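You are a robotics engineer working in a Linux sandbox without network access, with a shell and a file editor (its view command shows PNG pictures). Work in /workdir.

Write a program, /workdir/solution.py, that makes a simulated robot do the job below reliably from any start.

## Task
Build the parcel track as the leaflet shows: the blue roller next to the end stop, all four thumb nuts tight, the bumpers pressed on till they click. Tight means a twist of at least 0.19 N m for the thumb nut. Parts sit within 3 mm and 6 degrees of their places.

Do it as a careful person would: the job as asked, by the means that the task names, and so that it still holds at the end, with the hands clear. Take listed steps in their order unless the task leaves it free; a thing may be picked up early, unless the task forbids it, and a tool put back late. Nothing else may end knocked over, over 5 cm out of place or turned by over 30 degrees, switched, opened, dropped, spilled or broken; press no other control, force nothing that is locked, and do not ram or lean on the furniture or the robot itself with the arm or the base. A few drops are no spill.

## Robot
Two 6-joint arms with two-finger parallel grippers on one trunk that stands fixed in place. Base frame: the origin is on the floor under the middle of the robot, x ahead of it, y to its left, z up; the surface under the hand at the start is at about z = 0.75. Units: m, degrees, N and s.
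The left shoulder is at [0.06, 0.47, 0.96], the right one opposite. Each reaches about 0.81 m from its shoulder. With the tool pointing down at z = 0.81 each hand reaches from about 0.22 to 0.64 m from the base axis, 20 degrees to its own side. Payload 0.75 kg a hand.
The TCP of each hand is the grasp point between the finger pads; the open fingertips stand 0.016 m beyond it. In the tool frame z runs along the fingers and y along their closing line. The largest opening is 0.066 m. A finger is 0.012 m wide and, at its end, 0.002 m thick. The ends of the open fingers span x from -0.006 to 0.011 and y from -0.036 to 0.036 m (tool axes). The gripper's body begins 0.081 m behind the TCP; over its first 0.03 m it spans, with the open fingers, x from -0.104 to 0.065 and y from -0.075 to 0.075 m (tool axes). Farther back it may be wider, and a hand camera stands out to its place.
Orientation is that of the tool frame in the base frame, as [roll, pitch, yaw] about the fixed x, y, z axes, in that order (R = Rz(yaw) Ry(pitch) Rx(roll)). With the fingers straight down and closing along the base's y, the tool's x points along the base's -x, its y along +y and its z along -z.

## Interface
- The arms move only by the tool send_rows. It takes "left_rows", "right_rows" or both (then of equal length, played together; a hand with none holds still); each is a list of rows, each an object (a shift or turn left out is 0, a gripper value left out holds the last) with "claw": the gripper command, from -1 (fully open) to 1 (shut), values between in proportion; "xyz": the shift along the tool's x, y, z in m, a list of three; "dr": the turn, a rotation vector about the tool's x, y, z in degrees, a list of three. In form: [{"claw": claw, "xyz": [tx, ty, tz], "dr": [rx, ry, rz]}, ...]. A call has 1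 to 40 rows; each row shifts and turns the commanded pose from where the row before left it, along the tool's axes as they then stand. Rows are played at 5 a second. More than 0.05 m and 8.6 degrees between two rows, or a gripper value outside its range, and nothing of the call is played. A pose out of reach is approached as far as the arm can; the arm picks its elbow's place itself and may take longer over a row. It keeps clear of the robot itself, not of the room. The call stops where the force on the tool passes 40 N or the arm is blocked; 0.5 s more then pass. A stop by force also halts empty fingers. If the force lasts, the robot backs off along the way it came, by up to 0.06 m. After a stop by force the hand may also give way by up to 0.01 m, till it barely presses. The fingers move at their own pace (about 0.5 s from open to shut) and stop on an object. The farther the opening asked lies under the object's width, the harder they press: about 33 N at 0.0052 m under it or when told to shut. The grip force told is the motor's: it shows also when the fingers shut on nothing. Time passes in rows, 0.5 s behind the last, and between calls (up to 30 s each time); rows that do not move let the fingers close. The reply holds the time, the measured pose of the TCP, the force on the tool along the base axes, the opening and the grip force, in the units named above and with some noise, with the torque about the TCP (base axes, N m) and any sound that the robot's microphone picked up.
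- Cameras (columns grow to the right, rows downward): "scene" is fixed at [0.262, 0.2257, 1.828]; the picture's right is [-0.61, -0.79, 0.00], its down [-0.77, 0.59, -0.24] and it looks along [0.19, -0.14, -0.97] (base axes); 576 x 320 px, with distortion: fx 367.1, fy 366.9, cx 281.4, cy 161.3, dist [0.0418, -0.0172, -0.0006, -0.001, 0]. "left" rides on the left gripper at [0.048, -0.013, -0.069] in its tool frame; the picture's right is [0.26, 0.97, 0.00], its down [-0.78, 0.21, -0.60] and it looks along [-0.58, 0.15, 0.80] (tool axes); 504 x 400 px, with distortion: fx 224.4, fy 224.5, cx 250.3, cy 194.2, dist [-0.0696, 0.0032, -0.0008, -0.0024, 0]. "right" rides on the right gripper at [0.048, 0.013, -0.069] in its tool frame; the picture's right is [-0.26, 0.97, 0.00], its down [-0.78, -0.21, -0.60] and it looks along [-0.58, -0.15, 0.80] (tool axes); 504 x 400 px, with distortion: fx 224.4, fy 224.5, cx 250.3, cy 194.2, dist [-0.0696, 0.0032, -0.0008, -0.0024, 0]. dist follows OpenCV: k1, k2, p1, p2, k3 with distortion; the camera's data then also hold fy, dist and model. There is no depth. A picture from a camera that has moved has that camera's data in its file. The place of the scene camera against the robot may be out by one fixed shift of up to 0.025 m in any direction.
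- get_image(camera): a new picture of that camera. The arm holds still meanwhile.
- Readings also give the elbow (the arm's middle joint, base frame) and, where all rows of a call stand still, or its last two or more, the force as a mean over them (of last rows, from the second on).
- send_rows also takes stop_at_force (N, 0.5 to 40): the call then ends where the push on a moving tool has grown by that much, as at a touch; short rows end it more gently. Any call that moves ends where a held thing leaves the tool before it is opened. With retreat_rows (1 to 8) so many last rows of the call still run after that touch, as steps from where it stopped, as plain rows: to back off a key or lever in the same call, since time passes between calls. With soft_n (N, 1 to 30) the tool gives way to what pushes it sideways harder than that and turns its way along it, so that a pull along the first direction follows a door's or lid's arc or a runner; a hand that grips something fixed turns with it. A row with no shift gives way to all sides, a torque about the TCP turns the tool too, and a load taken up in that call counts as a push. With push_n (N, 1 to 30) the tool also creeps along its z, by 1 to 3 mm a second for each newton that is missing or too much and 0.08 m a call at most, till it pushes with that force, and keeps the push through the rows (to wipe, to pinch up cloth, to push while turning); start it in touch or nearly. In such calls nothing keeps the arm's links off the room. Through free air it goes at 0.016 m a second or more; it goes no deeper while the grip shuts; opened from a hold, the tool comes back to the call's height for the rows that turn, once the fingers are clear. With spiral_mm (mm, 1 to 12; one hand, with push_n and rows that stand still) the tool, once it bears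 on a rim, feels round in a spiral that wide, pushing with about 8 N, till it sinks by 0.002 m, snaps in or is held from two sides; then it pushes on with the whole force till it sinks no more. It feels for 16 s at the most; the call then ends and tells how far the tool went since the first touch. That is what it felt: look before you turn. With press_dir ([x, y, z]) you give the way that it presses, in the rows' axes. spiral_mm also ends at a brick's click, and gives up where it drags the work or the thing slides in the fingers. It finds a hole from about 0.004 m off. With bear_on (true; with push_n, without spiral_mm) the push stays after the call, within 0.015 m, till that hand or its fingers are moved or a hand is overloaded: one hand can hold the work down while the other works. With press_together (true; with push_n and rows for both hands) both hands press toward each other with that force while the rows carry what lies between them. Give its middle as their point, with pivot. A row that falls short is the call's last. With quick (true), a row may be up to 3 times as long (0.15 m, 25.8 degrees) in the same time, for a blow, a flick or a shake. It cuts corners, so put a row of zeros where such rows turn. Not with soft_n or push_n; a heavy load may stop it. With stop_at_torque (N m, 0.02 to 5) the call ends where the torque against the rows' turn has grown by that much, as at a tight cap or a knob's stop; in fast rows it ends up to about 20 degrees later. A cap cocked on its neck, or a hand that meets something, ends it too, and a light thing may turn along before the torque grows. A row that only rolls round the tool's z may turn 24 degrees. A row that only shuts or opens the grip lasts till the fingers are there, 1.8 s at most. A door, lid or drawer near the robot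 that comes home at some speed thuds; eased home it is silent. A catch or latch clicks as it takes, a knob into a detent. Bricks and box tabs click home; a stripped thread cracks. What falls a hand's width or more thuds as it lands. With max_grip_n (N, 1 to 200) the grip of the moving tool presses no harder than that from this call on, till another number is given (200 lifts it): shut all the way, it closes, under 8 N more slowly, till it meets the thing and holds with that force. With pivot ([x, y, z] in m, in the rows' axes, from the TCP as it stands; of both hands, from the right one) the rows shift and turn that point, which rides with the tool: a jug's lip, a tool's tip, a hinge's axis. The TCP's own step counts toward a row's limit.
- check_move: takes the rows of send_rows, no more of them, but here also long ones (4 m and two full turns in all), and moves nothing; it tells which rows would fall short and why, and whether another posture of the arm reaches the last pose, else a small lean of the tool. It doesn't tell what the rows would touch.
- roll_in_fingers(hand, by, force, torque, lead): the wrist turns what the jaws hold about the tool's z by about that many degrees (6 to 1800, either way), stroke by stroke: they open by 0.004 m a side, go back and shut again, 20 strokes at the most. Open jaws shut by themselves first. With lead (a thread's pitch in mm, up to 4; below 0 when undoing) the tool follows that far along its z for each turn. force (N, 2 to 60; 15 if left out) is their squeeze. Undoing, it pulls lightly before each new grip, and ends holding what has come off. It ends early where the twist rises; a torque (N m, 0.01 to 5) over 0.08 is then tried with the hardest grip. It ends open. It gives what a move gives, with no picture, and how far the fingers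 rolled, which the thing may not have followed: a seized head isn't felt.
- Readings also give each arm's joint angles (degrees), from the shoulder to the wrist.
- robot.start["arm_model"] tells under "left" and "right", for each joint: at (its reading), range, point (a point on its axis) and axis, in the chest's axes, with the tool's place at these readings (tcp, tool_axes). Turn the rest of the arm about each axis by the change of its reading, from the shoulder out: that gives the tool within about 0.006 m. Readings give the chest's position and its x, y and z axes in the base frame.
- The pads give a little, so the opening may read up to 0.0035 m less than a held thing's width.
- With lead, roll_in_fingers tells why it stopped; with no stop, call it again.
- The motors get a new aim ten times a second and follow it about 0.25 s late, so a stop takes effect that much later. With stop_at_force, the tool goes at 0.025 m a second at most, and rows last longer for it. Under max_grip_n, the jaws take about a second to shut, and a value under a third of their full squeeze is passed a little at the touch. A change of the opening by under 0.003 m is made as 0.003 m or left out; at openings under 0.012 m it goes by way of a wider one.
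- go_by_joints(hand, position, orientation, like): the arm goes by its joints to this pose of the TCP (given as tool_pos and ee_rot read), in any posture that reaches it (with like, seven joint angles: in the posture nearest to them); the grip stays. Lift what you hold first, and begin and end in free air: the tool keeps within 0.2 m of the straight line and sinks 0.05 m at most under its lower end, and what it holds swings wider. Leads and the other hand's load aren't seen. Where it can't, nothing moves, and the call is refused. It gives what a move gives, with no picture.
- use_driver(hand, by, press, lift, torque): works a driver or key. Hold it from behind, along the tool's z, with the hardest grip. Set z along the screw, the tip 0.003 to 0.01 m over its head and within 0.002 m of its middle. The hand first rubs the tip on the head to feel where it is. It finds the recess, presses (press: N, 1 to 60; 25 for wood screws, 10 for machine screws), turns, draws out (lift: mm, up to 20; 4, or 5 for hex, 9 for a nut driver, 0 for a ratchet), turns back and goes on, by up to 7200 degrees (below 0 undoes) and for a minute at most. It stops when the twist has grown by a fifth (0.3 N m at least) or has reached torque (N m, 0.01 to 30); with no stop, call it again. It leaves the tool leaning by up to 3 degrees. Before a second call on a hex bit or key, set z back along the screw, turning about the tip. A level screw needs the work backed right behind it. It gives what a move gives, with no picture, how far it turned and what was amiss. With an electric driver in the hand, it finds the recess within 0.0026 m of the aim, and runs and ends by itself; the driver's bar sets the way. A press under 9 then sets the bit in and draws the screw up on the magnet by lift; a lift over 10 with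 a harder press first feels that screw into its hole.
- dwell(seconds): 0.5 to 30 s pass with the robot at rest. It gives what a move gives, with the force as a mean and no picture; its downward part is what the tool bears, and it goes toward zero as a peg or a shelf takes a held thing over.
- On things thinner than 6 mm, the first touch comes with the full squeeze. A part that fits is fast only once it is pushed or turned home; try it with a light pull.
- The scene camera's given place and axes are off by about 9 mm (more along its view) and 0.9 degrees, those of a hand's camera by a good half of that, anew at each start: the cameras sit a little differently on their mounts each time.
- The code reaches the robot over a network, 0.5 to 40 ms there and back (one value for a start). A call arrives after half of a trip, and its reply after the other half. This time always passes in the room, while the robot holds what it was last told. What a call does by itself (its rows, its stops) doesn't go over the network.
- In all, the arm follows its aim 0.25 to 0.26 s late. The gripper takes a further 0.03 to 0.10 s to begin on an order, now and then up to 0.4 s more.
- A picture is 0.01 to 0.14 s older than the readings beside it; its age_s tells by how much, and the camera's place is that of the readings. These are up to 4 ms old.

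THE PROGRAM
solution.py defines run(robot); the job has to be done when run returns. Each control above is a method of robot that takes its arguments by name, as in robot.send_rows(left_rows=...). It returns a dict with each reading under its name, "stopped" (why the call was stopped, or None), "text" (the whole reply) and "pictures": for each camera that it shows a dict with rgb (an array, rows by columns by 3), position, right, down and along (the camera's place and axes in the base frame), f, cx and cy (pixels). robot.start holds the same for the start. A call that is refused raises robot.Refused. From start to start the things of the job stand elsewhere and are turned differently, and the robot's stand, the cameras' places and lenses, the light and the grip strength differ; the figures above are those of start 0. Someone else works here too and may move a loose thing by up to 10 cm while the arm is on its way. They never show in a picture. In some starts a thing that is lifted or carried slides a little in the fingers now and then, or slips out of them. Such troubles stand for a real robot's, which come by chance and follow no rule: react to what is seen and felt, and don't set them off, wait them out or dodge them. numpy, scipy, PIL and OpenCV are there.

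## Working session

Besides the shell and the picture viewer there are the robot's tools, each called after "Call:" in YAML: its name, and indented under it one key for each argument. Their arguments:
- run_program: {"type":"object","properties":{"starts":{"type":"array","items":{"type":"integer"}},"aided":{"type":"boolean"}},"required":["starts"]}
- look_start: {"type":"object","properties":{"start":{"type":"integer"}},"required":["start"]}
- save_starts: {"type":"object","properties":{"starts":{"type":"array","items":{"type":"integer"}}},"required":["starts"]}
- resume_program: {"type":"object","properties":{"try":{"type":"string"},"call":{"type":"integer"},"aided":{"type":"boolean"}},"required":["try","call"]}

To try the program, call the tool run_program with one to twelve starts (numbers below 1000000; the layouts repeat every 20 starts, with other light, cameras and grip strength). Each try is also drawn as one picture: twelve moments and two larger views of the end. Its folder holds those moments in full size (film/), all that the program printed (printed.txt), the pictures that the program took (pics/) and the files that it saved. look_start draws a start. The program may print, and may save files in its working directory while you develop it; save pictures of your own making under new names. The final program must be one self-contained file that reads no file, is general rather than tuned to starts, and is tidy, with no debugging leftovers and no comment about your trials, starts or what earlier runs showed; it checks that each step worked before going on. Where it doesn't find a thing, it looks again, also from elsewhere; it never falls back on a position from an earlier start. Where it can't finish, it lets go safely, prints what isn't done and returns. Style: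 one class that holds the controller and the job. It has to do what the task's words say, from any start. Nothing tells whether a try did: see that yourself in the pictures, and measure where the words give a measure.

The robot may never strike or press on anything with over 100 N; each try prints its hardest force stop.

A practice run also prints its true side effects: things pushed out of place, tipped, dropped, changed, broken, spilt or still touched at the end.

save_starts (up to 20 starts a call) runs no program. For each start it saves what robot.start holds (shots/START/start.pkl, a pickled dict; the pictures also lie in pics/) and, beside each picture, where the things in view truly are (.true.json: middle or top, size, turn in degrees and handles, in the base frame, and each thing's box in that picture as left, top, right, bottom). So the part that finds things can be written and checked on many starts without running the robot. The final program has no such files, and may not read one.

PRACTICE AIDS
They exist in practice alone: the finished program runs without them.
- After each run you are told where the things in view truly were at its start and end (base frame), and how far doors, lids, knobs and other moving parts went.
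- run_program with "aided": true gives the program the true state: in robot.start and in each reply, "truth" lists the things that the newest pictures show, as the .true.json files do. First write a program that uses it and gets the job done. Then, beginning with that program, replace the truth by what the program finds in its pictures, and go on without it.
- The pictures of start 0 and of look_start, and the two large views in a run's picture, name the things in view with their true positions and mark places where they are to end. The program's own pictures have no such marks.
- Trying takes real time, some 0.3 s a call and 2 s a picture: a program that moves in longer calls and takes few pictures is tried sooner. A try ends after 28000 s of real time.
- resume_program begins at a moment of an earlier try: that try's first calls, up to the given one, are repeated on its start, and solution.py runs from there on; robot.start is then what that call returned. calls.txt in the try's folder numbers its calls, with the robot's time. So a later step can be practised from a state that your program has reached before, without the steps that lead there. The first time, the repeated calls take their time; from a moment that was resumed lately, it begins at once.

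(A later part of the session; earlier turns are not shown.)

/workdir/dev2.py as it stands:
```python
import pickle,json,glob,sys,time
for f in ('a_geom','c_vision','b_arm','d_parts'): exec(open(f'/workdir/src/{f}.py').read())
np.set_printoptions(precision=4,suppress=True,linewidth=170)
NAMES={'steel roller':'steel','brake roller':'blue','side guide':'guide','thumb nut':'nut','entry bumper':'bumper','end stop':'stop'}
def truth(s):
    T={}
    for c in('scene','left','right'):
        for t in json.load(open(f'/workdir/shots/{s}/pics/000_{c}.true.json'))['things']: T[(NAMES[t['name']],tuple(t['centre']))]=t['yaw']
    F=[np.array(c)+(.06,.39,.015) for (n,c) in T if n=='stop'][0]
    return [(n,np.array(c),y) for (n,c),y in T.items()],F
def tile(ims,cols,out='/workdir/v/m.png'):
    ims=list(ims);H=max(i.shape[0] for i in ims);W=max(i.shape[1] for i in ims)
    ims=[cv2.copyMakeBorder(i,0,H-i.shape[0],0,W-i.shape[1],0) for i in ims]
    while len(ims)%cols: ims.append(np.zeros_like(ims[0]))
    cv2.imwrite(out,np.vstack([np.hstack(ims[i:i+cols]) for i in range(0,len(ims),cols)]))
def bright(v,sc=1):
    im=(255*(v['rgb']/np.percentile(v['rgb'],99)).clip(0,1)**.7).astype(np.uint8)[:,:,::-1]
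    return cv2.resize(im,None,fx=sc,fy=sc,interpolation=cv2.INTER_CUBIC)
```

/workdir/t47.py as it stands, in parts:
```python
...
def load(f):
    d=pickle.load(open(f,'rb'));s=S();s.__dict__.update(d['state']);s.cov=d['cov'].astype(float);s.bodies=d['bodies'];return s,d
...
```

```bash
cd /workdir && cat src/g_nuts.py src/g_zflow.py src/x_dev.py e12.py
```

```text
    # ------------------------------------------------------------ nuts and bumpers

    def take(self, hand, name, G):
        """Pick up a small part with grasp G. Where it lies badly for that, move it to a better spot first."""
        kind = self.bodies[name]["kind"]
        cost, U = self.stance(hand, kind, self.lying(name), G, self.relief([name]))
        if cost > 5:
            plans = {mover: self.plan(mover, name, [self.lying(name)]) for mover in HANDS}
            mover = min(HANDS, key=lambda h: plans[h][0])
            if plans[mover][1] is None:
                raise RuntimeError(f"neither hand can get at {name}")
            self.park(other(mover))
            self.pick(mover, name, *plans[mover][1:])
            self.set_down(mover, name, (hand, G))
            cost, U = self.stance(hand, kind, self.lying(name), G, self.relief([name]))
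        if U is None:
            raise RuntimeError(f"the {hand} hand cannot get at {name}")
        self.park(other(hand))
        self.pick(hand, name, G, U)

    def arc(self, hand, centre, G, relief):
        """The best clockwise stroke that grasp G can make about an upright axis: its cost and two headings."""
        headings, best = np.arange(0, -360, -2.5), (np.inf, 0, 0)
        costs = [min(1e6, self.effort(hand, pose(centre, turn(EZ, a)) @ G, relief, self.room("nut"))) for a in headings]
        sums = np.cumsum(np.r_[0, costs, costs])
        for steps in range(5, 61):
            means = (sums[steps + 1:] - sums[:-steps - 1])[:len(headings)] / (steps + 1)
            first = headings[means.argmin()]
            if means.min() < 1e3:
                best = min(best, (60 / steps + means.min() / 4, first, first - 2.5 * steps))
        return best

    def spanner(self, name, seat):
        """The hand and the grasp that turn a nut on its stud best."""
        centre, relief = carry(self.where("frame"), seat[:3, 3]), self.relief([name])
        cost, hand, G = min(((cost / 3 + self.arc(hand, centre, G, relief)[0], hand, G)
                             for hand in HANDS for cost, G in self.grasps("nut")), key=cheapest)
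        if not np.isfinite(cost):
            raise RuntimeError(f"neither hand can turn {name} on its stud")
        return hand, G

    def swing(self, hand, centre, G, first, last, free=True, opening=None):
        """Take the tool round an upright axis from one heading to another, once the fingers have an opening."""
        path = [self.solve(hand, pose(centre, turn(EZ, heading)) @ G)
                for heading in np.linspace(first, last, int(abs(last - first) / 7.6) + 2)[1:]]
        path = [q for q in path if q is not None]
        if not path:
            raise RuntimeError(f"the {hand} arm cannot make the stroke")
        if opening is None:
            self.drive(hand, path, free)
        else:
            self.drive(hand, path, free, claw_for(opening), pause=2)

    def twist(self, hand):
        """The clockwise twist about the upright that the hand exerts, joint friction included."""
        return self.last[hand + "_torque"][2]

    def start_nut(self, hand, name, seat):
        """Set a held nut on its stud and turn it till a light pull shows that the thread has taken."""
        body = self.bodies[name]
        centre = carry(self.where("frame"), seat[:3, 3])
        cost, first, last = self.arc(hand, centre + THREAD * EZ, inverse(body["pose"]), self.relief())
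        if not np.isfinite(cost):
            raise RuntimeError(f"{name} sits badly in the fingers")
        last = max(last, first - 45)
        body.update(turned=0, running=None)
        over = self.line_up(hand, name, seat, NUT_ENTRY, pose(centre, turn(EZ, first)))
        for attempt in range(12):
            G = inverse(body["pose"])
            axis = (over(THREAD, beside(attempt)) @ body["pose"])[:3, 3]
            self.settle(hand, over(NUT_ENTRY + 0.004, beside(attempt)))
            self.glide(hand, over(THREAD - 0.003, beside(attempt)), 0.003, free=False)
            self.swing(hand, axis - 0.003 * EZ, G, first, last, free=False)
            if not self.comes_up(hand) and self.holds(hand, name):
                self.relax(hand)
                self.jaws(hand, self.room("nut"))
                self.held[hand] = None
                self.put(name, "frame", self.where("frame") @ raised(seat, THREAD), (0.3, 0.3, 0.5), 0.3)
                body["turned"] = first - last
                return last
            self.glide(hand, raised(self.where(hand), 0.007), 0.004)
            self.swing(hand, axis + (NUT_ENTRY + 0.005 - THREAD) * EZ, G, last, first)
            self.watch(hand, name, touched=True)
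        raise RuntimeError(f"{name} does not take on its stud")

    def screw(self, hand, name, seat, G, heading):
        """Turn a started nut down stroke by stroke, till the twist has grown well beyond what is asked for.

        The last strokes are made in short steps, whose twists are held against that of the freely running nut."""
        body, beyond = self.bodies[name], 0
        _, first, last = self.arc(hand, carry(self.where("frame"), seat[:3, 3]), G, self.relief([name]))
        heading += 360 * round((first - heading) / 360)
        probes = np.arange(first, max(last, first - 45) - 0.1, -min(7.5, (first - last) / 3))
        for stroke in itertools.count():
            left = 360 * THREAD / PITCH - body["turned"]
            body["pose"] = raised(seat, max(0, PITCH * left / 360))
            if beyond > 0.12 or left < -900:
                break
            self.swing(hand, self.where(name)[:3, 3], G, heading, first, opening=self.room("nut"))
            if stroke % (1 + int(200 / (first - last))) == 0:
                self.jostle()
                self.look(hand)
            centre, twists = self.where(name)[:3, 3], []
            self.settle(hand, pose(centre, turn(EZ, first)) @ G, 0.0015, 2)
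            probing = left < (70 if body["running"] is not None else 600)
            headings = probes if probing else (first, max(last, first - left + 55))
            for start, heading in zip(headings, headings[1:]):
                self.swing(hand, centre, G, start, heading, free=False, opening=None if twists else 0)
                if not self.holds(hand, name):
                    raise RuntimeError(f"{name} is not between the fingers")
                body["turned"] += start - heading
                twists.append(self.twist(hand))
                if probing and body["running"] is not None:
                    beyond += max(0, twists[-1] - body["running"] - TIGHT)
                if beyond > 0.12:
                    break
            if probing and body["running"] is None:
                body["running"] = np.percentile(twists, 75)
        self.jaws(hand, self.room("nut"))
        self.glide(hand, raised(self.where(hand), 0.03), 0.006)
        if beyond <= 0.12:
            raise RuntimeError(f"{name} does not get tight")

    def fit_nut(self, name, seat):
        hand, G = self.spanner(name, seat)
        if self.bodies[name]["parent"] == "frame":
            centre = carry(self.where("frame"), seat[:3, 3])
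            heading = self.arc(hand, centre, G, self.relief([name]))[1]
            self.seize(hand, name, G, pose(self.where(name)[:3, 3], turn(EZ, heading)))
        else:
            self.take(hand, name, G)
            heading = self.start_nut(hand, name, seat)
        self.screw(hand, name, seat, G, heading)
        self.confirm(hand, name, seat)

    def fit_bumper(self, name, seat):
        goal = self.where("frame") @ seat
        plans = {hand: self.plan(hand, name, [goal]) for hand in HANDS}
        hand = min(HANDS, key=lambda h: plans[h][0])
        _, G, U = plans[hand]
        if G is None:
            raise RuntimeError(f"neither hand can bring {name} to its peg")
        if self.bodies[name]["parent"] == "frame":
            self.seize(hand, name, G, pose(self.where(name)[:3, 3], U[:3, :3]))
            self.attach(hand, name)
        else:
            self.take(hand, name, G)
            self.heard = ""
            self.thread(hand, name, seat, PEG_TOP, 0.004)
        for newtons in (10, 16, 21, 26, 30, 33, 33, None):
            if "snap" in self.heard or "click" in self.heard:
                break
            if newtons is None:
                raise RuntimeError(f"{name} does not click")
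            self.press(hand, newtons)
        self.release(hand, name, "frame", self.where("frame") @ seat)
        self.confirm(hand, name, seat)

    # ------------------------------------------------------------ the job

    def fit_long(self, name, seat):
        """Put a roller, the end stop or a guide into its seat; a guide slides down its studs by itself."""
        kind = self.bodies[name]["kind"]
        entry = dict(stop=STOP_DEPTH, guide=STUD_TOP).get(kind, 0.012)
        drop = 0 if kind != "guide" else 0.014 if seat[0, 3] > 0 else 0.004
        hand = self.fetch(name, self.where("frame") @ raised(seat, drop))
        over = self.thread(hand, name, raised(seat, drop), entry - drop, 0.005)
        self.glide(hand, over(-0.001), 0.003, free=False)
        self.release(hand, name, "frame", self.where("frame") @ seat)
        self.confirm(hand, name, seat)

    def steps(self):
        """The kinds of parts with their seats, in the leaflet's order."""
        slots = [pose((0, y, -0.008)) for y in SLOT_Y]
        if not self.parts("steel"):
            self.seek("steel")
        roller = self.parts("steel")[0]
        near = sum(self.plan("left", roller, [self.where("frame") @ slot])[0] < 3.5 for slot in slots[:6])
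        return ([("steel", slot) for slot in slots[:near][::-1] + slots[near:6]]
                + [("blue", slots[6]), ("stop", pose((0, STOP_Y, 0.031 - STOP_DEPTH)))]
                + [("guide", pose((x, 0, 0.007), turn(EZ, 90))) for x in (RAIL_X, -RAIL_X)]
                + [("nut", pose((x, y, 0.023))) for y in (-STUD_Y, STUD_Y) for x in (RAIL_X, -RAIL_X)]
                + [("bumper", pose((x, PEG_Y, 0.011))) for x in (RAIL_X, -RAIL_X)])

    def loose(self, *kinds):
        return [name for name in self.parts(*kinds) if not self.bodies[name]["fitted"]]

    def fit(self, kind, seat, attempt):
        """One try at filling a seat; a part that was left unfinished on the frame comes first."""
        if not self.loose(kind):
            self.seek(kind)
        middle = carry(self.where("frame"), (RAIL_X if kind == "guide" else -0.15, 0, 0))
        names = sorted(self.loose(kind), key=lambda name: np.linalg.norm(self.where(name)[:3, 3] - middle))
        name = next((name for name in names if self.bodies[name]["parent"]), names[attempt // 2 % len(names)])
        dict(nut=self.fit_nut, bumper=self.fit_bumper).get(kind, self.fit_long)(name, seat)
        self.jostle()

    def accomplish(self, kind, seat):
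        for attempt in range(7):
            try:
                if attempt:
                    self.let_go()
                    self.survey()
                return self.fit(kind, seat, attempt)
            except (RuntimeError, self.robot.Refused) as trouble:
                reason = str(trouble)
        raise RuntimeError(reason)

    def let_go(self):
        """Put down what the hands hold, or leave it where it sticks, and take them out of the way."""
        for hand in sorted(HANDS, key=lambda h: self.held[h] is not None):
            name = self.held[hand]
            self.relax(hand)
            if not name or not self.holds(hand, name):
                if name:
                    self.held[hand], self.bodies[name]["lost"] = None, True
                self.jaws(hand, self.opening[hand] + 0.01)
                if self.where(hand)[2, 3] < RAIL_TOP + 0.08:
                    self.glide(hand, raised(self.where(hand), 0.035), 0.006)
            elif self.bodies[name]["kind"] in ("nut", "bumper") and not self.comes_up(hand):
                self.release(hand, name, "frame", pose(self.where(name)[:3, 3]))
            else:
                self.glide(hand, raised(self.where(hand), 0.035), 0.006)
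                self.set_down(hand, name)
            self.park(hand)

    def survey(self):
        """Find the frame and the parts on the mat anew, from above."""
        for hand in HANDS:
            self.park(hand)
        for name in self.loose():
            self.bodies[name]["lost"] = self.bodies[name]["parent"] is None
        view = self.picture("scene")
        if not self.measure(view, "frame", 0.3, SHOVE):
            self.find_frame()
        self.spot(view)

    def seek(self, kind):
        """Look for a missing part from above, and then all over the mat with the hand cameras."""
        self.survey()
        for x, y in itertools.product((-0.18, 0), (-0.33, 0.33, -0.11, 0.11)):
            if not self.loose(kind):
                hand, target = HANDS[y < 0], carry(self.where("frame"), (x, y, MAT_TOP - RAIL_TOP))
                self.park(other(hand))
                self.face(hand, target, 0.24)
                self.spot(self.picture(hand), [kind], np.add.outer(target[:2], (-0.13, 0.13)))
        if not self.loose(kind):
            raise RuntimeError(f"no {kind} is to be found")

    def build(self):
        try:
            self.prepare()
            for kind, seat in self.steps():
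                self.accomplish(kind, seat)
        except (RuntimeError, self.robot.Refused) as trouble:
            print(f"Stopped: {trouble}.")
        try:
            self.let_go()
        except (RuntimeError, self.robot.Refused) as trouble:
            print(f"The hands are not clear: {trouble}.")
        for kind, shape in KINDS.items():
            missing = shape["count"] - len(self.parts(kind)) + len(self.loose(kind))
            if missing:
                print(f"Not fitted: {missing} x {shape['title']}.")
import pickle,time
np.set_printoptions(precision=4,suppress=True,linewidth=170)
NAMES={'steel roller':'steel','brake roller':'blue','side guide':'guide','thumb nut':'nut','entry bumper':'bumper','end stop':'stop'}
STD='clock,tool_pos,ee_rot,contact_force,torque,opening,gripper_force,joint angles,elbow,chest position,chest axes,truth,mean force,right joints allow a turn about the tool\'s z of,left joints allow a turn about the tool\'s z of,'.split(',')
def mmdeg(d): return '[%s|%s]'%(' '.join('%.1f'%(x*1e3) for x in d[:3]),' '.join('%.1f'%np.degrees(x) for x in d[3:]))
class Dev(ParcelTrack):
    def __init__(s,robot,state=None):
        s.n=0;s.truth=[];s.moves=[];s.sends=[];s.logf=open('log.txt','w');s.calls=0
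        class R:
            start=robot.start;Refused=robot.Refused
            def __getattr__(_,k):
                def f(**kw):
                    r=getattr(robot,k)(**kw);s.calls+=1;s.truth=r.get('truth',s.truth)
                    if k=='get_image': s.raw=r['pictures'][kw['camera']]
                    else:
                        ex=[l for l in r['text'].split('\n') if l.split(':')[0].replace('left_','').replace('right_','') not in STD]
                        if ex or r['stopped']: s.log('  TEXT',k,ex,r['stopped'])
                    return r
                return f
        if state: s.__dict__.update(state);s.robot=R();s.moves=[];s.sends=[]
        else: super().__init__(R())
    def checkpoint(s,tag):
        d={k:v for k,v in s.__dict__.items() if k not in('robot','logf','moves','sends','raw')};d['last']={k:v for k,v in s.last.items() if k!='pictures'}
        pickle.dump(d,open('ck_%s.pkl'%tag,'wb'));s.log('CHECKPOINT',tag)
    def believe(s,hand,aim):
        if hand in s.aim: s.log('  BELIEVE',hand,np.round(np.degrees(aim-s.aim[hand]),1))
        super().believe(hand,aim)
    def log(s,*a): print('%d %.0f'%(s.calls,s.last['clock']),*a,file=s.logf,flush=True)
    def picture(s,eye):
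        v=super().picture(eye);s.n+=1;v['n']=s.n
        im=(255*(v['rgb']/np.percentile(v['rgb'],99)).clip(0,1)**.7).astype(np.uint8)[:,:,::-1]
        v['im']=cv2.resize(im,None,fx=2,fy=2,interpolation=cv2.INTER_CUBIC);s.flush(v)
        pickle.dump(dict(raw=s.raw,eye=eye,truth=s.truth,state={k:getattr(s,k) for k in('q','opening','held','mount','aim')},cov=s.cov.astype(np.float32),bodies={k:{a:b for a,b in d.items() if a!='solids'} for k,d in s.bodies.items()}),open('v%03d.pkl'%s.n,'wb'))
        return v
    def flush(s,v): cv2.imwrite('v%03d.jpg'%v['n'],v['im'] if v['name'][0]=='s' else v['im'][::-1,::-1])
    def err(s,name):
        k=s.bodies[name].get('kind');p=s.where(name)[:3,3]
        c=[np.array(t['centre']) for t in s.truth if NAMES.get(t['name'])==k]
        return np.round((p-min(c,key=lambda c:np.linalg.norm(c-p)))*1e3,1) if c else ''
    def tru(s,name):
        k=s.bodies[name].get('kind');p=s.where(name)[:3,3];c=[t for t in s.truth if NAMES.get(t['name'])==k]
        return {a:b for a,b in min(c,key=lambda t:np.linalg.norm(np.array(t['centre'])-p)).items() if a not in('box','name','size')} if c else None
    def measure(s,v,name,*a,**k):
        t=time.process_time();r=super().measure(v,name,*a,**k);f=v['fit']
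        s.log('  v%03d'%v['n'],v['name'][0],name,'ok' if r else 'NO','%.2f'%f['share'],f['count'],mmdeg(f['twist']),'far %.1f'%f.get('far',0),'SHIFTED' if v['shifted'] else '',s.err(name) if 'kind' in s.bodies[name] else '','%.1fs'%(time.process_time()-t))
        for p,g in zip(f.get('pixels',[]),f.get('good',[])): cv2.circle(v['im'],tuple(np.round(((p+.5)*2-.5)*16).astype(int)),18,((0,255,0) if name=='frame' else (255,255,0)) if g else (0,0,255),-1,cv2.LINE_AA,4)
        s.flush(v);return r
    def drive(s,hand,path,free=True,claw=None,pause=0,again=True):
        q0=s.q[hand];way=s.lead(hand,path)[1];super().drive(hand,path,free,claw,pause,again)
        s.moves.append((hand,q0,path[-1],s.aim[hand],s.q[hand],way,len(path),free,s.held[hand],s.last[hand+'_contact_force']))
        s.log('    drive',hand[0],len(path),mmdeg(difference(s.where(hand),s.tool_at(hand,path[-1]))),np.round(np.degrees(s.q[hand]-path[-1]),2),way.astype(int),'F',s.last[hand+'_contact_force'])
    def send(s,hand,aims,claws=None,**k):
        q0=s.q[hand];a0=s.aim[hand];super().send(hand,aims,claws,**k)
        s.sends.append(dict(hand=hand,q0=q0,a0=a0,aims=aims,q=s.q[hand],F=s.last[hand+'_contact_force'],T=s.last[hand+'_torque'],t=s.last['clock'],call=s.calls,held=s.held[hand],op=s.opening[hand]))
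    def fit(s,kind,seat,attempt):
        if not attempt: s.k=getattr(s,'k',0)+1
        s.log('STEP',s.k,kind,seat[:3,3],attempt)
        try: super().fit(kind,seat,attempt)
        except RuntimeError as e:
            import traceback;s.log('FAIL',s.k,kind,e,[f.name for f in traceback.extract_tb(e.__traceback__) if f.name not in('f','fit')]);s.fails=getattr(s,'fails',0)+1
            if s.fails>7: raise SystemError('too many')
            raise
        s.checkpoint('%02d'%s.k)
    def let_go(s):
        try: super().let_go()
        except RuntimeError as e:
            import traceback;s.log('FAIL','let_go',e,[f.name for f in traceback.extract_tb(e.__traceback__) if f.name not in('f','fit')]);raise
    def twist(s,hand):
        r=super().twist(hand);n=[n for n in s.parts('nut') if 'turned' in s.bodies[n] and np.linalg.norm(s.where(n)[:3,3]-s.where(hand)[:3,3])<.04]
        s.log('    tw %.2f'%r,'turned %.0f'%s.bodies[n[0]]['turned'] if n else '',s.last[hand+'_torque'],s.last[hand+'_contact_force'],s.opening[hand]);return r
    def look(s,eye,*names):
        r=super().look(eye,*names)
        if not names:
            for n in s.parts('nut'):
                if np.linalg.norm(s.where(n)[:3,3]-s.where(eye)[:3,3])<.04: s.log('    NUT',s.tru(n),s.bodies[n].get('turned'))
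        return r
    def dump(s):
        pickle.dump(s.sends,open('sends.pkl','wb'))
        pickle.dump(s.moves,open('moves.pkl','wb'))
        for h in HANDS: s.log(h,'offset',np.round(np.degrees(s.bodies[h]['offset']),2),'base',mmdeg(difference(s.where(h+' base'),shoulder(h))),'mount',mmdeg(difference(s.bodies[h+' camera']['pose'],s.mount[h])))
        if 'frame' in s.bodies: s.log('frame',mmdeg(difference(s.where('frame'),np.eye(4))))
def traced(n):
    def f(s,*a,**k):
        s.log('>',n,*[x for x in a if isinstance(x,(str,float,int))]);r=getattr(ParcelTrack,n)(s,*a,**k)
        if n=='plan' and r[1] is not None: s.log('  plan %.1f'%r[0],'grasp',np.round(r[1][:3,3]*1e3),'tool z',np.round((r[2]@r[1])[:3,2],2),'q',np.round(np.degrees(s.solve(a[0],r[2]@r[1]))))
        if n in('jaws','press','relax'): s.log('    op',s.opening[a[0]],s.last[a[0]+'_gripper_force'],'F',s.last[a[0]+'_contact_force'],s.last[a[0]+'_torque'],'at',np.round(s.where(a[0])[:3,3],4))
        if n in('height_over','misfit'): s.log('    '+n+' %.1f'%(r*1e3))
        if n=='spanner': s.log('  spanner',r[0],'lean %.1f'%np.degrees(np.arccos(-r[1][2,2])),r[1][:3,3],s.arc(r[0],carry(s.where('frame'),a[1][:3,3]),r[1],s.relief([a[0]])))
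        if n.startswith('fit_'): s.log('DONE',a[0],s.tru(a[0]))
        return r
    setattr(Dev,n,f)
for n in 'fetch grip find_fingers find_frame learn_arm spot plan pick insert thread line_up release jaws press relax park height_over travel hand_over fit_long fit_nut fit_bumper screw start_nut take spanner arc_ misfit confirm face survey seek seize comes_up set_down'.split():
    if hasattr(ParcelTrack,n): traced(n)
def run(robot):
    import base64,zlib
    s=Dev(robot,pickle.loads(zlib.decompress(base64.b64decode(STATE))) if 'STATE' in globals() else None)
    try: experiment(s)
    except Exception:
        import traceback;print(traceback.format_exc().splitlines()[-1]);s.log(traceback.format_exc())
    s.dump()
def experiment(s):
    if not hasattr(s,'todo'): s.prepare();s.todo=s.steps();s.checkpoint('00')
    for kind,seat in s.todo[getattr(s,'k',0):]: s.accomplish(kind,seat)
    for h in HANDS: s.park(h)
    s.picture('scene');print('all done')
```

```bash
cd /workdir && cat sm.py lg.sh mo.py ed.py dev3.py; grep -h TEXT runs/021_start*/log.txt | sed -E 's/^[0-9]+ [0-9]+ +//; s/-?[0-9]+(\.[0-9]+)?/N/g' | sort | uniq -c | sort -rn | cut -c1-420 | head -30
```

```text
#!/usr/bin/env python3
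# compact summary of runs: sm.py 019 [start...]
import sys,glob,re
for d in sorted(glob.glob('/workdir/runs/%s_start*'%sys.argv[1])):
    st=d.split('start')[-1]
    if sys.argv[2:] and st not in sys.argv[2:]: continue
    L=open(d+'/log.txt').read().split('\n');out=[];cnt={};last=0
    for l in L:
        w=l.split()
        if len(w)<3: continue
        if w[2]=='DONE': out.append('%s%s@%s'%(w[3][:2],w[4],w[0]))
        elif w[2]=='FAIL': out.append('\n   FAIL@%s %s\n   '%(w[0],' '.join(w[3:])[:150].replace("'","")))
        elif w[2]=='TEXT':
            t=re.sub(r"'stops so far: \d+',? ?",'',l.split('TEXT',1)[1]);t=re.sub(r'[-\d.]+','#',t)
            if '[]' in t and 'None' in t: continue
            t=re.sub(r'.*\(row #: (.*?);.*',r'\1',t)[:90];cnt.setdefault(t,[]).append(w[0])
        elif 'SHIFTED' in l: cnt.setdefault('shifted',[]).append(w[0]+w[4][:2])
        elif w[2]=='BELIEVE': cnt.setdefault('believe',[]).append(w[0])
    print('==',st,' '.join(out))
    for k,v in cnt.items():
        if k=='believe': v=[x for x in v if int(x)>3]
        if v: print('    *',k.strip(),len(v),' '.join(v[:8]))
#!/bin/bash
# lg.sh run from to : compact log between call numbers
awk -v a=$2 -v b=$3 '$1+0>=a && $1+0<=b' runs/$1/log.txt | grep -vE "> (plan|travel|height_over|jaws|relax|park)" | sed -E 's/ \[[-0-9. ]+\] \[[-01 ]+\] F/ F/; s/ +/ /g; s/ [0-9.]+s$//' | cut -c1-${4:-150}
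#!/usr/bin/env python3
# mo.py scale cols run_start:n,n,n ...
import sys,cv2,numpy as np
sc=float(sys.argv[1]);cols=int(sys.argv[2]);ims=[]
for a in sys.argv[3:]:
    d,ns=a.split(':');r,st=d.split('_')
    for n in ns.split(','):
        im=cv2.imread(f'/workdir/runs/{r}_start{st}/v{int(n):03d}.jpg');im=cv2.resize(im,(int(1008*sc),int(800*sc)) if im.shape[1]==1008 else (int(1008*sc),int(560*sc)),interpolation=cv2.INTER_AREA)
        im=np.pad(im,((0,int(800*sc)-im.shape[0]),(0,0),(0,0)));cv2.putText(im,st+':'+n,(5,18),0,.6,(0,255,255),2);ims.append(im)
while len(ims)%cols: ims.append(ims[0]*0)
cv2.imwrite('/workdir/v/m.png',np.vstack([np.hstack(ims[i:i+cols]) for i in range(0,len(ims),cols)]))
def sub(f,a,b):
    f='/workdir/'+f;s=open(f).read();assert s.count(a)==1,(f,a,s.count(a));open(f,'w').write(s.replace(a,b))
def repl(f,start,end,new):
    f='/workdir/'+f;s=open(f).read();assert s.count(start)==1,(start,s.count(start));i=s.index(start);j=s.index(end,i+1) if end else len(s);open(f,'w').write(s[:i]+new+s[j:])
# rebuild the controller state of a dumped picture, offline
import pickle,json,glob,sys,time,os
src=''.join(open(f'/workdir/src/{f}.py').read() for f in ('a_geom','c_vision','b_arm','d_parts','e_core','f_job'))
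for f in sorted(glob.glob('/workdir/src/g_*.py')): src+=open(f).read()
exec(src)
from dev2 import tile,bright,NAMES
np.set_printoptions(precision=4,suppress=True,linewidth=170)
def mmdeg(d): return '[%s|%s]'%(' '.join('%.1f'%(x*1e3) for x in d[:3]),' '.join('%.1f'%np.degrees(x) for x in d[3:]))
def load(f):
    d=pickle.load(open(f,'rb'));s=ParcelTrack.__new__(ParcelTrack)
    s.__dict__.update(d['state']);s.cov=d['cov'].astype(float);s.bodies=d['bodies'];s.bench=bench_solids();s.truth=d['truth']
    for k,b in s.bodies.items():
        if k=='frame': b['solids']=frame_solids()
        elif 'kind' in b: b['solids']=KINDS[b['kind']]['solids']
    class R:
        def get_image(_,camera): return dict(pictures={camera:d['raw']})
    s.robot=R();v=s.picture(d['eye']);return s,v
def overlay(v,fit,im=None,sc=2):
    if im is None: im=bright(v,sc)
    for p,g in zip(fit.get('pixels',[]),fit.get('good',[])): cv2.circle(im,tuple(np.round(((p+.5)*sc-.5)*16).astype(int)),16,(255,255,0) if g else (0,0,255),-1,cv2.LINE_AA,4)
    return im
def plot(x,ys,title='',W=380,H=230,vl=(),yr=None,cols=((0,0,255),(0,150,0),(255,0,0),(0,0,0),(200,0,200),(0,160,200))):
    im=np.full((H,W,3),255,np.uint8);ys=np.atleast_2d(ys);lo,hi=yr or (np.nanmin(ys),np.nanmax(ys));x=np.asarray(x)
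    X=lambda a:(np.asarray(a)-x.min())/np.ptp(x)*(W-1);Y=lambda a:H-5-(a-lo)/(hi-lo+1e-12)*(H-25)
    for a in vl: cv2.line(im,(int(X(a)),0),(int(X(a)),H),(190,190,190))
    for y,c in zip(ys,cols): cv2.polylines(im,[np.round(np.c_[X(x),Y(y)]*16).astype(np.int32)],False,c,1,cv2.LINE_AA,4)
    cv2.putText(im,'%s  y %.3g..%.3g'%(title,lo,hi),(3,13),0,.42,(0,0,0));cv2.rectangle(im,(0,0),(W-1,H-1),(0,0,0));return im
      2 TEXT send_rows ['heard: snap'] None
      1 TEXT send_rows ['stops so far: N, the hardest at N N', 'stopped in row N (right hand): the force on the tool passed its limit at N N (the readings are from after the stop); the commanded pose is now the measured one'] stopped in row N (right hand): the force on the tool passed its limit at N N (the readings are from after the stop); the commanded pose is now the measured one
      1 TEXT send_rows ['stops so far: N, the hardest at N N', 'stopped in row N (left hand): the force on the tool passed its limit at N N (the readings are from after the stop); the commanded pose is now the measured one'] stopped in row N (left hand): the force on the tool passed its limit at N N (the readings are from after the stop); the commanded pose is now the measured one
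      1 TEXT send_rows ['stopped in row N (left hand): the held thing left the tool; the commanded pose is now the measured one'] stopped in row N (left hand): the held thing left the tool; the commanded pose is now the measured one
```

```bash
cd /workdir && ./sm.py 021 | cut -c1-260
```

```text
== 41 st1@56 st6@75 st2@93 st4@125 st3@157 st5@192 bl1@307 st1@339 gu1@383 gu2@415 
   FAIL@428 11 nut the right arm cannot reach there [fit_nut, start_nut, line_up, glide, line, reach]
   
    * shifted 6 104st 120st 225bl 283bl 297bl 428nu
    * believe 9 299 308 309 311 340 352 416 426
== 42 st1@53 st6@70 st2@87 st4@127 st3@161 st5@204 bl1@244 st1@263 gu1@294 gu2@311 nu2@426 
   FAIL@429 12 nut nut 1 is not where it was [fit_nut, take, pick, seize]
   
    * shifted 2 217bl 234bl
== 44 st2@59 st6@78 st1@100 st3@119 st4@141 st5@161 bl1@193 st1@214 gu1@249 
   FAIL@329 10 guide guide 2 does not go into its place [fit_long, thread]
   
    * shifted 4 117st 139st 172bl 260gu
== 45 st2@55 st6@83 st1@102 st3@119 st4@175 st5@214 bl1@251 st1@291 gu1@323 gu2@366 nu4@511 nu3@595 nu2@732 nu1@826 
   FAIL@864 15 bumper the left arm was stopped: stopped in row 3 (left hand): the force on the tool passed its limit at 40 N (the readings are from after the stop
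   
    * shifted 4 50st 150st 154st 203st
    * believe 3 393 394 864
    * send_rows ['stops so far: #, the hardest at # N', 'stopped in row # (left hand): the forc 1 864
== 46 st2@53 st5@72 
   FAIL@110 3 steel the left arm cannot reach there [fit_long, thread, glide, line, reach]
   
    * shifted 2 82st 110st
== 47 
   FAIL@36 1 steel neither hand can bring steel 1 to its place [fit_long, fetch]
   
== 48 st1@53 st6@73 st2@96 st4@121 st3@140 st5@170 bl1@205 st1@222 gu1@239 gu2@262 nu2@343 nu3@419 nu1@519 nu4@610 bu1@645 bu2@681
    * shifted 2 151st 234gu
    * send_rows ['heard: snap'] None 2 641 677
== 50 st3@54 st1@78 st2@97 st5@122 st6@141 st4@161 bl1@208 st1@239 
   FAIL@335 9 guide guide 1 does not go into its place [fit_long, thread]
   
    * shifted 5 76st 95st 109st 120st 139st
    * believe 2 282 284
== 52 st2@77 st1@105 st3@127 st4@150 st6@172 
   FAIL@175 6 steel steel 5 is not where it was [fit_long, fetch, pick, seize]
   
    * shifted 5 48st 115st 125st 148st 170st
== 53 st1@60 st6@84 st2@102 st4@119 st5@137 st3@167 bl1@215 st1@233 gu1@264 
   FAIL@271 10 guide the left arm was stopped: stopped in row 6 (left hand): the held thing left the tool; the commanded pose is now the measured one [fit_long,
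   
    * send_rows ['stopped in row # (left hand): the held thing left the tool; the commanded pos 1 271
    * believe 1 271
== 55 st1@57 st6@80 st2@97 st5@120 st4@139 st3@187 bl1@232 st1@257 gu1@294 gu2@318 nu1@538 
   FAIL@555 12 nut the right arm was stopped: stopped in row 4 (right hand): the force on the tool passed its limit at 40 N (the readings are from after the stop)
   
    * shifted 2 316gu 321nu
    * send_rows ['stops so far: #, the hardest at # N', 'stopped in row # (right hand): the for 1 555
    * believe 1 555
== 56 st1@63 st6@81 st2@98 st4@116 st5@135 st3@156 bl1@185 st1@203 gu1@242 gu2@267 nu4@373 nu2@451 
   FAIL@454 13 nut nut 3 is not where it was [fit_nut, take, pick, seize]
   
```

```bash
cd /workdir && cat t47.py; python3 - <<'E'
import pickle
d=pickle.load(open('runs/021_start48/v040.pkl','rb'))
print(d['eye'],d['state']['held'])
for t in d['truth'][:30]: print(t)
E
ls runs | tr '\n' ' '
```

```text
# true in-hand pose through a hold: true centre (gauge-corrected) in the estimated tool frame, and true tilt
import sys,glob,pickle,os
exec(open('/workdir/solution.py').read())
class S(ParcelTrack):
    def __init__(s): pass
def load(f):
    d=pickle.load(open(f,'rb'));s=S();s.__dict__.update(d['state']);s.cov=d['cov'].astype(float);s.bodies=d['bodies'];return s,d
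FR={k:v for ks,v in (((0,16),(.56,.06)),((1,3),(.56,-.09)),((2,11),(.61,-.04)),((5,),(.61,.01)),((13,15),(.61,.06)),((4,9),(.51,.01)),((6,14,17,18,19),(.51,.06)),((8,),(.51,-.04)),((7,12),(.46,-.04)),((10,),(.46,.06))) for k in ks}
if __name__=='__main__':
  for r in sorted(glob.glob('runs/%s_start*'%sys.argv[1])):
    if sys.argv[2:] and r.split('start')[1] not in sys.argv[2:]: continue
    F=pose((*FR[int(r.split('start')[1])%20],RAIL_TOP))@pose((.001,.0005,0));prev=None;line=[]
    for f in sorted(glob.glob(r+'/v*.pkl')):
        s,d=load(f)
        for t in d['truth']:
            if t['name']=='track frame': F=pose((*t['centre'][:2],RAIL_TOP))
        for h,n in s.held.items():
            if n and F is not None and d['eye']==h:
                k=s.bodies[n]['kind'];p=s.where(n)[:3,3];G=s.where('frame')@inverse(F)
                c=[t for t in d['truth'] if NAMES.get(t['name'])==k]
                if not c: continue
                t=min(c,key=lambda t:np.linalg.norm(np.array(t['centre'])-p));P=carry(G,t['centre'])
                if np.linalg.norm(P-p)>.03: continue
                e=s.where(n)[:3,0]@(p-P)*1e3 if k not in('nut','bumper') else np.linalg.norm((p-P)[:2])*1e3
                tl=abs(t['tilt']-(90 if k in('steel','blue') else 0))
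                if (h,n)!=prev: line.append('\n' *(len(line)%3==0 and 0)+' %s%s v%s:'%(n[:2],h[0],f[-7:-4]));prev=(h,n);cnt=0
                cnt+=1
                if cnt<=4: line.append('%.0f%s'%(e,'/%d'%tl if tl>1 else ''))
    print(r[-2:],' '.join(line))
left {'left': 'steel 3', 'right': None}
{'name': 'steel roller', 'centre': [0.511, 0.051, 0.796], 'size': [0.026, 0.026, 0.166], 'yaw': -90.0, 'tilt': 90, 'foot_top_z': [0.783, 0.809]}
{'name': 'steel roller', 'centre': [0.512, -0.04, 0.796], 'size': [0.026, 0.026, 0.166], 'yaw': -90.0, 'tilt': 90, 'foot_top_z': [0.779, 0.813]}
{'name': 'steel roller', 'centre': [0.507, 0.097, 0.823], 'size': [0.026, 0.026, 0.166], 'yaw': -93.0, 'tilt': 90, 'foot_top_z': [0.808, 0.838]}
{'name': 'steel roller', 'centre': [0.512, -0.086, 0.796], 'size': [0.026, 0.026, 0.166], 'yaw': -90.0, 'tilt': 90, 'foot_top_z': [0.779, 0.813]}
{'name': 'steel roller', 'centre': [0.601, 0.295, 0.771], 'size': [0.026, 0.026, 0.166], 'yaw': 0.0, 'tilt': 90, 'foot_top_z': [0.758, 0.783]}
{'name': 'steel roller', 'centre': [0.512, 0.006, 0.796], 'size': [0.026, 0.026, 0.166], 'yaw': -90.0, 'tilt': 90, 'foot_top_z': [0.779, 0.813]}
{'name': 'brake roller', 'centre': [0.397, 0.295, 0.771], 'size': [0.026, 0.026, 0.166], 'yaw': 0.0, 'tilt': 90, 'foot_top_z': [0.758, 0.783]}
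{'name': 'end stop', 'centre': [0.45, -0.43, 0.789], 'size': [0.006, 0.166, 0.062], 'yaw': -90.0, 'tilt': 0, 'foot_top_z': [0.758, 0.82]}
{'name': 'side guide', 'centre': [0.372, -0.05, 0.765], 'size': [0.31, 0.015, 0.014], 'yaw': -90.0, 'tilt': 0, 'foot_top_z': [0.758, 0.772]}
{'name': 'side guide', 'centre': [0.314, 0.014, 0.765], 'size': [0.31, 0.015, 0.014], 'yaw': -88.0, 'tilt': 0, 'foot_top_z': [0.758, 0.772]}
{'name': 'entry bumper', 'centre': [0.565, -0.3, 0.769], 'size': [0.028, 0.027, 0.022], 'yaw': -90.0, 'tilt': 0, 'foot_top_z': [0.758, 0.78]}
{'name': 'thumb nut', 'centre': [0.48, -0.3, 0.767], 'size': [0.026, 0.026, 0.018], 'yaw': -90.0, 'tilt': 0, 'foot_top_z': [0.758, 0.776]}
{'name': 'thumb nut', 'centre': [0.484, -0.389, 0.767], 'size': [0.026, 0.026, 0.018], 'yaw': 141.0, 'tilt': 0, 'foot_top_z': [0.758, 0.776]}
{'name': 'entry bumper', 'centre': [0.565, -0.362, 0.769], 'size': [0.028, 0.027, 0.022], 'yaw': -90.0, 'tilt': 0, 'foot_top_z': [0.758, 0.78]}
{'name': 'thumb nut', 'centre': [0.405, -0.3, 0.767], 'size': [0.026, 0.026, 0.018], 'yaw': -90.0, 'tilt': 0, 'foot_top_z': [0.758, 0.776]}
{'name': 'thumb nut', 'centre': [0.405, -0.362, 0.767], 'size': [0.026, 0.026, 0.018], 'yaw': -90.0, 'tilt': 0, 'foot_top_z': [0.758, 0.776]}
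002_start1 003_start16 004_start10 005_start11 005_start13 006_start11 006_start7 007_start11 007_start7 008_start11 008_start7 009_start11 010_start11 011_start11 012_start11 013_start11 014_start11 014_start7 015_start7 016_start13 017_start7 018_start7 019_start20 019_start22 019_start27 019_start33 020_start0 021_start41 021_start42 021_start44 021_start45 021_start46 021_start47 021_start48 021_start50 021_start52 021_start53 021_start55 021_start56 
```

```bash
cd /workdir && python3 t47.py 021 2>&1 | cut -c1-700
```

```text
41  stl v018: 0 -0 0  stl v023: 4 2 2  stl v028: 2 1 1  stl v033: 0  str v035: 2 -0 0 -0  stl v041: -2  str v043: 1 0 1  stl v048: -1  str v050: 2 0 0  bll v055: -1  blr v057: 1 0 0/7 -0/2  str v074: -1 -1 -1  gul v079: -1/40  gur v081: 2 1 1  gur v086: 1 0 1  nur v091: 2/17
42  stl v018: 2 0 0  stl v023: 1 -0 0  stl v028: 1 -0 -0  stl v033: 1  str v035: 2 0 0 -0  stl v041: 1  str v043: 2 -0 -0  stl v048: -0  str v050: 3 0 0 1/7  bll v058: -0  blr v060: 3 -1 0/7 -0  str v066: -1 -1 -2/4  gul v071: -1/31  gur v073: 1 1 1  gur v078: 2 2 2  nur v083: 2 1 3
44  stl v018: 0 -0 -0  stl v023: -0 -0 0  stl v028: 1 1 1 -0  stl v034: 1 -0 1  stl v040: 2 0 0  stl v046: 1 -0 1  bll v051: -1  blr v053: 2 -0 -1  str v058: 0 0 0  gul v063: -2 -2 -2 -2/2  gul v070: -2 -2 -6 -6
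45  stl v018: 0 -0 -0  stl v023: 0 -1 1/3 -1  stl v029: 1 -1 -1  stl v034: 2 1 0  stl v039: -1  str v041: 4 -0 0/4 -0/4  stl v050: -2  str v052: 3 -0 -0/3 1  bll v058: -2  blr v060: 2 -1 -0  str v065: 3 2 3/2 3/2  gur v074: 3/30  gul v076: -0 -0 -1  gul v081: -4 -4 -5 -4  nur v092: 3 2  nur v105: 1 2  nur v118: 2  nul v121: 0 1/2  nur v135: 4  nul v138: 3 2  bur v151: 4  bul v154: 2 2/3 2/2 1/4
46  stl v017: 2 1 1  stl v022: 2 1 1  stl v027: 3 3 -3 -2
47 
48  stl v018: 2 -0 1  stl v023: 2 -0 0  stl v028: 0 -1 -1/3 -0  stl v034: -2 -2 -1/3 -2  stl v040: 4 2 1  stl v045: -1  str v047: 1 -0 -0  bll v052: 0  blr v054: 0 -0 0/7 -1  str v060: 2 1 1  gur v065: 3 1 2  gur v070: 0 0 -1  nur v075: 3 2  nur v088: 2 1  nur v101: 1  nul v104: 2 2  nur v119: 1  nul v122: 3 2  bur v135: 1  bul v138: 2 1 2  bur v143: 2  bul v146: 3 1/2 2/2
50  stl v018: -3 0 0  stl v023: -2 -0 -0  stl v029: -1 -2 -1  stl v035: -1 -1/2 -2 -1  stl v042: 1 1 -0  stl v048: -1 -1 -1  bll v053: -0  blr v055: 2 -0 -0 -0/3  str v062: 2 2 2/3 3/3  gul v069: -3 -3 -3 -4
52  stl v018: 1  str v020: 0 0 0/4 0  stl v026: -1 -2 -1  stl v031: 4 0/2 -0/2  stl v037: 4 2 1  stl v043: 1 0 0
53  stl v018: 1 -0 -0  stl v023: -2 -1 0/3 -0  stl v029: 0/4 -1 -0  stl v034: 2 0 1  stl v039: 1 0 -0  stl v044: -1  str v046: 4 -0 -0  bll v051: -0  blr v053: 4 -0 0/3 -1  str v060: 1 -0 1  gur v065: 2/30  gul v067: -1 -1 -0
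55  stl v018: -1 -0 0/3 0  stl v024: -0 -1 -1 -0  stl v030: -1 -0 -0  stl v035: 1 1 1  stl v040: -1 -0 -0  stl v045: -3  str v047: 4 1 1/3 0  bll v056: -2  blr v058: 3 -1 0/4 -0  str v065: 2 2 2  gur v070: 0/30  gul v072: -1 -1 -1 -1  gul v078: -1 -2 -2 -2  nur v085: 3 3/4  nur v099: 2 0
56  stl v018: 1 -1 -0/3 -0  stl v024: 2 1 1  stl v029: 1 1 1  stl v034: 2 0 1  stl v039: 2 1 0  stl v044: 1 1 0  bll v049: -3  blr v051: 1 -0 -0  str v056: 2 1 0  gul v061: -3/41  gur v063: 2 1 0 1  gul v069: -2 -2 -3 -3  nur v075: 2 2  nur v090: 2 1
```

```bash
cd /workdir && grep -B3 -A2 BELIEVE runs/021_start41/log.txt | grep -E "drive|BELIEVE|>" | sed -E 's/ +/ /g' | cut -c1-170 | sed -n 8,50p; grep -h "out of reach" runs/0*/log.txt | cut -c1-400 | head -5
```

```text
307 573 > travel right
308 577 BELIEVE right [-0.9 -0.6 -0.5 -1.2 0.8 -0.2]
309 579 BELIEVE right [ 1.3 0.5 -0. -0.1 -0.5 0.4]
309 579 drive r 5 [0.7 10.5 -4.0|-0.1 0.0 0.9] [ 1.34 0.5 -0.01 -0.06 -0.47 0.44] [ 1 1 1 1 -1 1] F [1.6, 0.5, 3.1]
309 579 drive r 14 [0.7 10.5 -4.0|-0.1 0.0 0.9] [ 1.34 0.5 -0.01 -0.06 -0.47 0.44] [-1 -1 1 -1 -1 -1] F [1.6, 0.5, 3.1]
310 579 > grip right stop 1
311 581 BELIEVE right [-1.2 0. -0. 0.1 0.1 -0.8]
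312 583 drive r 5 [-0.7 7.9 -1.2|0.1 0.2 0.2] [0.94 0.13 0.05 0.15 0.04 0.69] [ 1 0 0 -1 -1 1] F [-1.5, -0.1, 2.0]
312 583 drive r 2 [-0.7 7.9 -1.2|0.1 0.2 0.2] [0.94 0.13 0.05 0.15 0.04 0.69] [-1 1 1 -1 -1 -1] F [-1.5, -0.1, 2.0]
339 616 > plan left guide 1
339 616 > park right
339 616 > travel right
340 622 BELIEVE right [ 1. -2.4 1.5 -1.1 0.6 1.3]
341 624 drive r 5 [2.8 -0.7 -2.2|0.5 0.5 -0.0] [-0.2 1.14 -0.61 0.37 0.08 -0.31] [-1 1 -1 1 -1 -1] F [-4.8, 2.1, -1.7]
341 624 drive r 21 [2.8 -0.7 -2.2|0.5 0.5 -0.0] [-0.2 1.14 -0.61 0.37 0.08 -0.31] [-1 -1 1 0 -1 -1] F [-4.8, 2.1, -1.7]
351 646 > travel right
352 652 BELIEVE right [-1.1 -0.3 -1.6 1.3 0.8 -1.4]
353 654 drive r 5 [-0.1 -1.1 -1.2|0.1 0.2 -0.1] [-0.21 0.08 0.2 0.47 -0.07 -0.48] [ 1 1 1 -1 -1 1] F [0.6, 0.9, 2.4]
353 654 drive r 25 [-0.1 -1.1 -1.2|0.1 0.2 -0.1] [-0.21 0.08 0.2 0.47 -0.07 -0.48] [ 1 1 -1 1 -1 -1] F [0.6, 0.9, 2.4]
415 740 > pick right nut 3
415 740 > seize right nut 3
415 740 > travel right
416 746 BELIEVE right [ 0.5 -1. 2.1 -1.9 -1.3 1.7]
417 748 drive r 5 [-1.5 -0.3 -0.9|-0.0 0.1 -0.0] [-0.02 -0.03 0.29 0.09 -0.09 -0.12] [-1 1 -1 1 1 -1] F [-4.8, -0.5, 2.1]
417 748 drive r 21 [-1.5 -0.3 -0.9|-0.0 0.1 -0.0] [-0.02 -0.03 0.29 0.09 -0.09 -0.12] [-1 1 1 1 -1 -1] F [-4.8, -0.5, 2.1]
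425 758 > start_nut right nut 3
425 758 > line_up right nut 3 0.0095
425 758 > travel right
426 763 BELIEVE right [ -0.5 6. -13.3 0.5 4.7 2.5]
427 765 BELIEVE right [-0.1 -0.2 1.4 -0.3 0.3 0.1]
427 765 drive r 5 [-4.2 -2.9 -6.7|-0.7 1.3 -0.0] [-0.06 -0.2 1.39 -0.34 0.26 0.13] [ 1 -1 1 -1 -1 -1] F [-0.8, -0.6, -2.7]
427 765 drive r 21 [-4.2 -2.9 -6.7|-0.7 1.3 -0.0] [-0.06 -0.2 1.39 -0.34 0.26 0.13] [ 1 1 1 1 -1 -1] F [-0.8, -0.6, -2.7]
98 167   TEXT send_rows ["left hand out of reach, approached as far as the arm can: row 17 (row 17: the arm would meet the robot's body; short by 0.012 m and 1.0 degrees)"] None
99 172   TEXT send_rows ["left hand out of reach, approached as far as the arm can: row 1 (row 1: the arm would meet the robot's body; short by 0.007 m and 0.0 degrees)"] None
130 226   TEXT send_rows ["left hand out of reach, approached as far as the arm can: row 15 (row 15: the arm would meet the robot's body; short by 0.007 m and 1.0 degrees)"] None
131 230   TEXT send_rows ["left hand out of reach, approached as far as the arm can: row 3 (row 3: the arm would meet the robot's body; short by 0.009 m and 1.0 degrees)"] None
140 244   TEXT send_rows ["left hand out of reach, approached as far as the arm can: row 20 (row 20: the arm would meet the robot's body; short by 0.004 m and 1.0 degrees)"] None
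```

```bash
cd /workdir && for s in 42 45 48 55 56; do echo "== $s"; awk '/> start_nut/{n=0;on=1} on&&/> comes_up/{n++} /> screw/{if(on)printf "%d ",n;on=0} END{print ""}' runs/021_start$s/log.txt; done; grep -E "spanner" runs/021_start{45,48,55,56}/log.txt | grep lean | cut -c15-150
```

```text
== 42
2 
== 45
1 1 1 1 
== 48
1 1 1 1 
== 55
1 
== 56
1 1 
45/log.txt:366 644   spanner right lean 45.0 [-0.0056  0.      0.0143] (np.float64(3.364990497451453), np.float64(-305.0), np.float64(-3
45/log.txt:511 974   spanner right lean 15.0 [0.0001 0.     0.0123] (np.float64(1.104312898621696), np.float64(-247.5), np.float64(-397.
45/log.txt:595 1205   spanner left lean 47.5 [-0.0049  0.      0.011 ] (np.float64(2.60358910620255), np.float64(-357.5), np.float64(-42
45/log.txt:732 1544   spanner left lean 10.0 [0.0009 0.     0.0123] (np.float64(1.0755778835384084), np.float64(-322.5), np.float64(-472
48/log.txt:262 482   spanner right lean 20.0 [-0.0007  0.      0.0125] (np.float64(1.1490937222006514), np.float64(-257.5), np.float64(-
48/log.txt:343 707   spanner right lean 0.0 [0.0025 0.     0.012 ] (np.float64(1.023239274883307), np.float64(-245.0), np.float64(-395.0
48/log.txt:419 923   spanner left lean 35.0 [-0.0031  0.      0.0122] (np.float64(1.4894776956977867), np.float64(-342.5), np.float64(-4
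48/log.txt:519 1199   spanner left lean 0.0 [0.0025 0.     0.012 ] (np.float64(1.0222474469223106), np.float64(-332.5), np.float64(-482.
55/log.txt:318 564   spanner right lean 57.5 [-0.0082  0.      0.0159] (np.float64(6.743571335619146), np.float64(-325.0), np.float64(-3
55/log.txt:538 1032   spanner right lean 25.0 [-0.0015  0.      0.0125] (np.float64(1.291177079427094), np.float64(-255.0), np.float64(-
56/log.txt:267 493   spanner right lean 45.0 [-0.0056  0.      0.0143] (np.float64(2.453523449636445), np.float64(-290.0), np.float64(-3
56/log.txt:373 763   spanner right lean 15.0 [0.0001 0.     0.0123] (np.float64(1.0701956416739793), np.float64(-240.0), np.float64(-390
56/log.txt:451 978   spanner left lean 35.0 [-0.0031  0.      0.0122] (np.float64(1.4543972901622022), np.float64(-330.0), np.float64(-4
```

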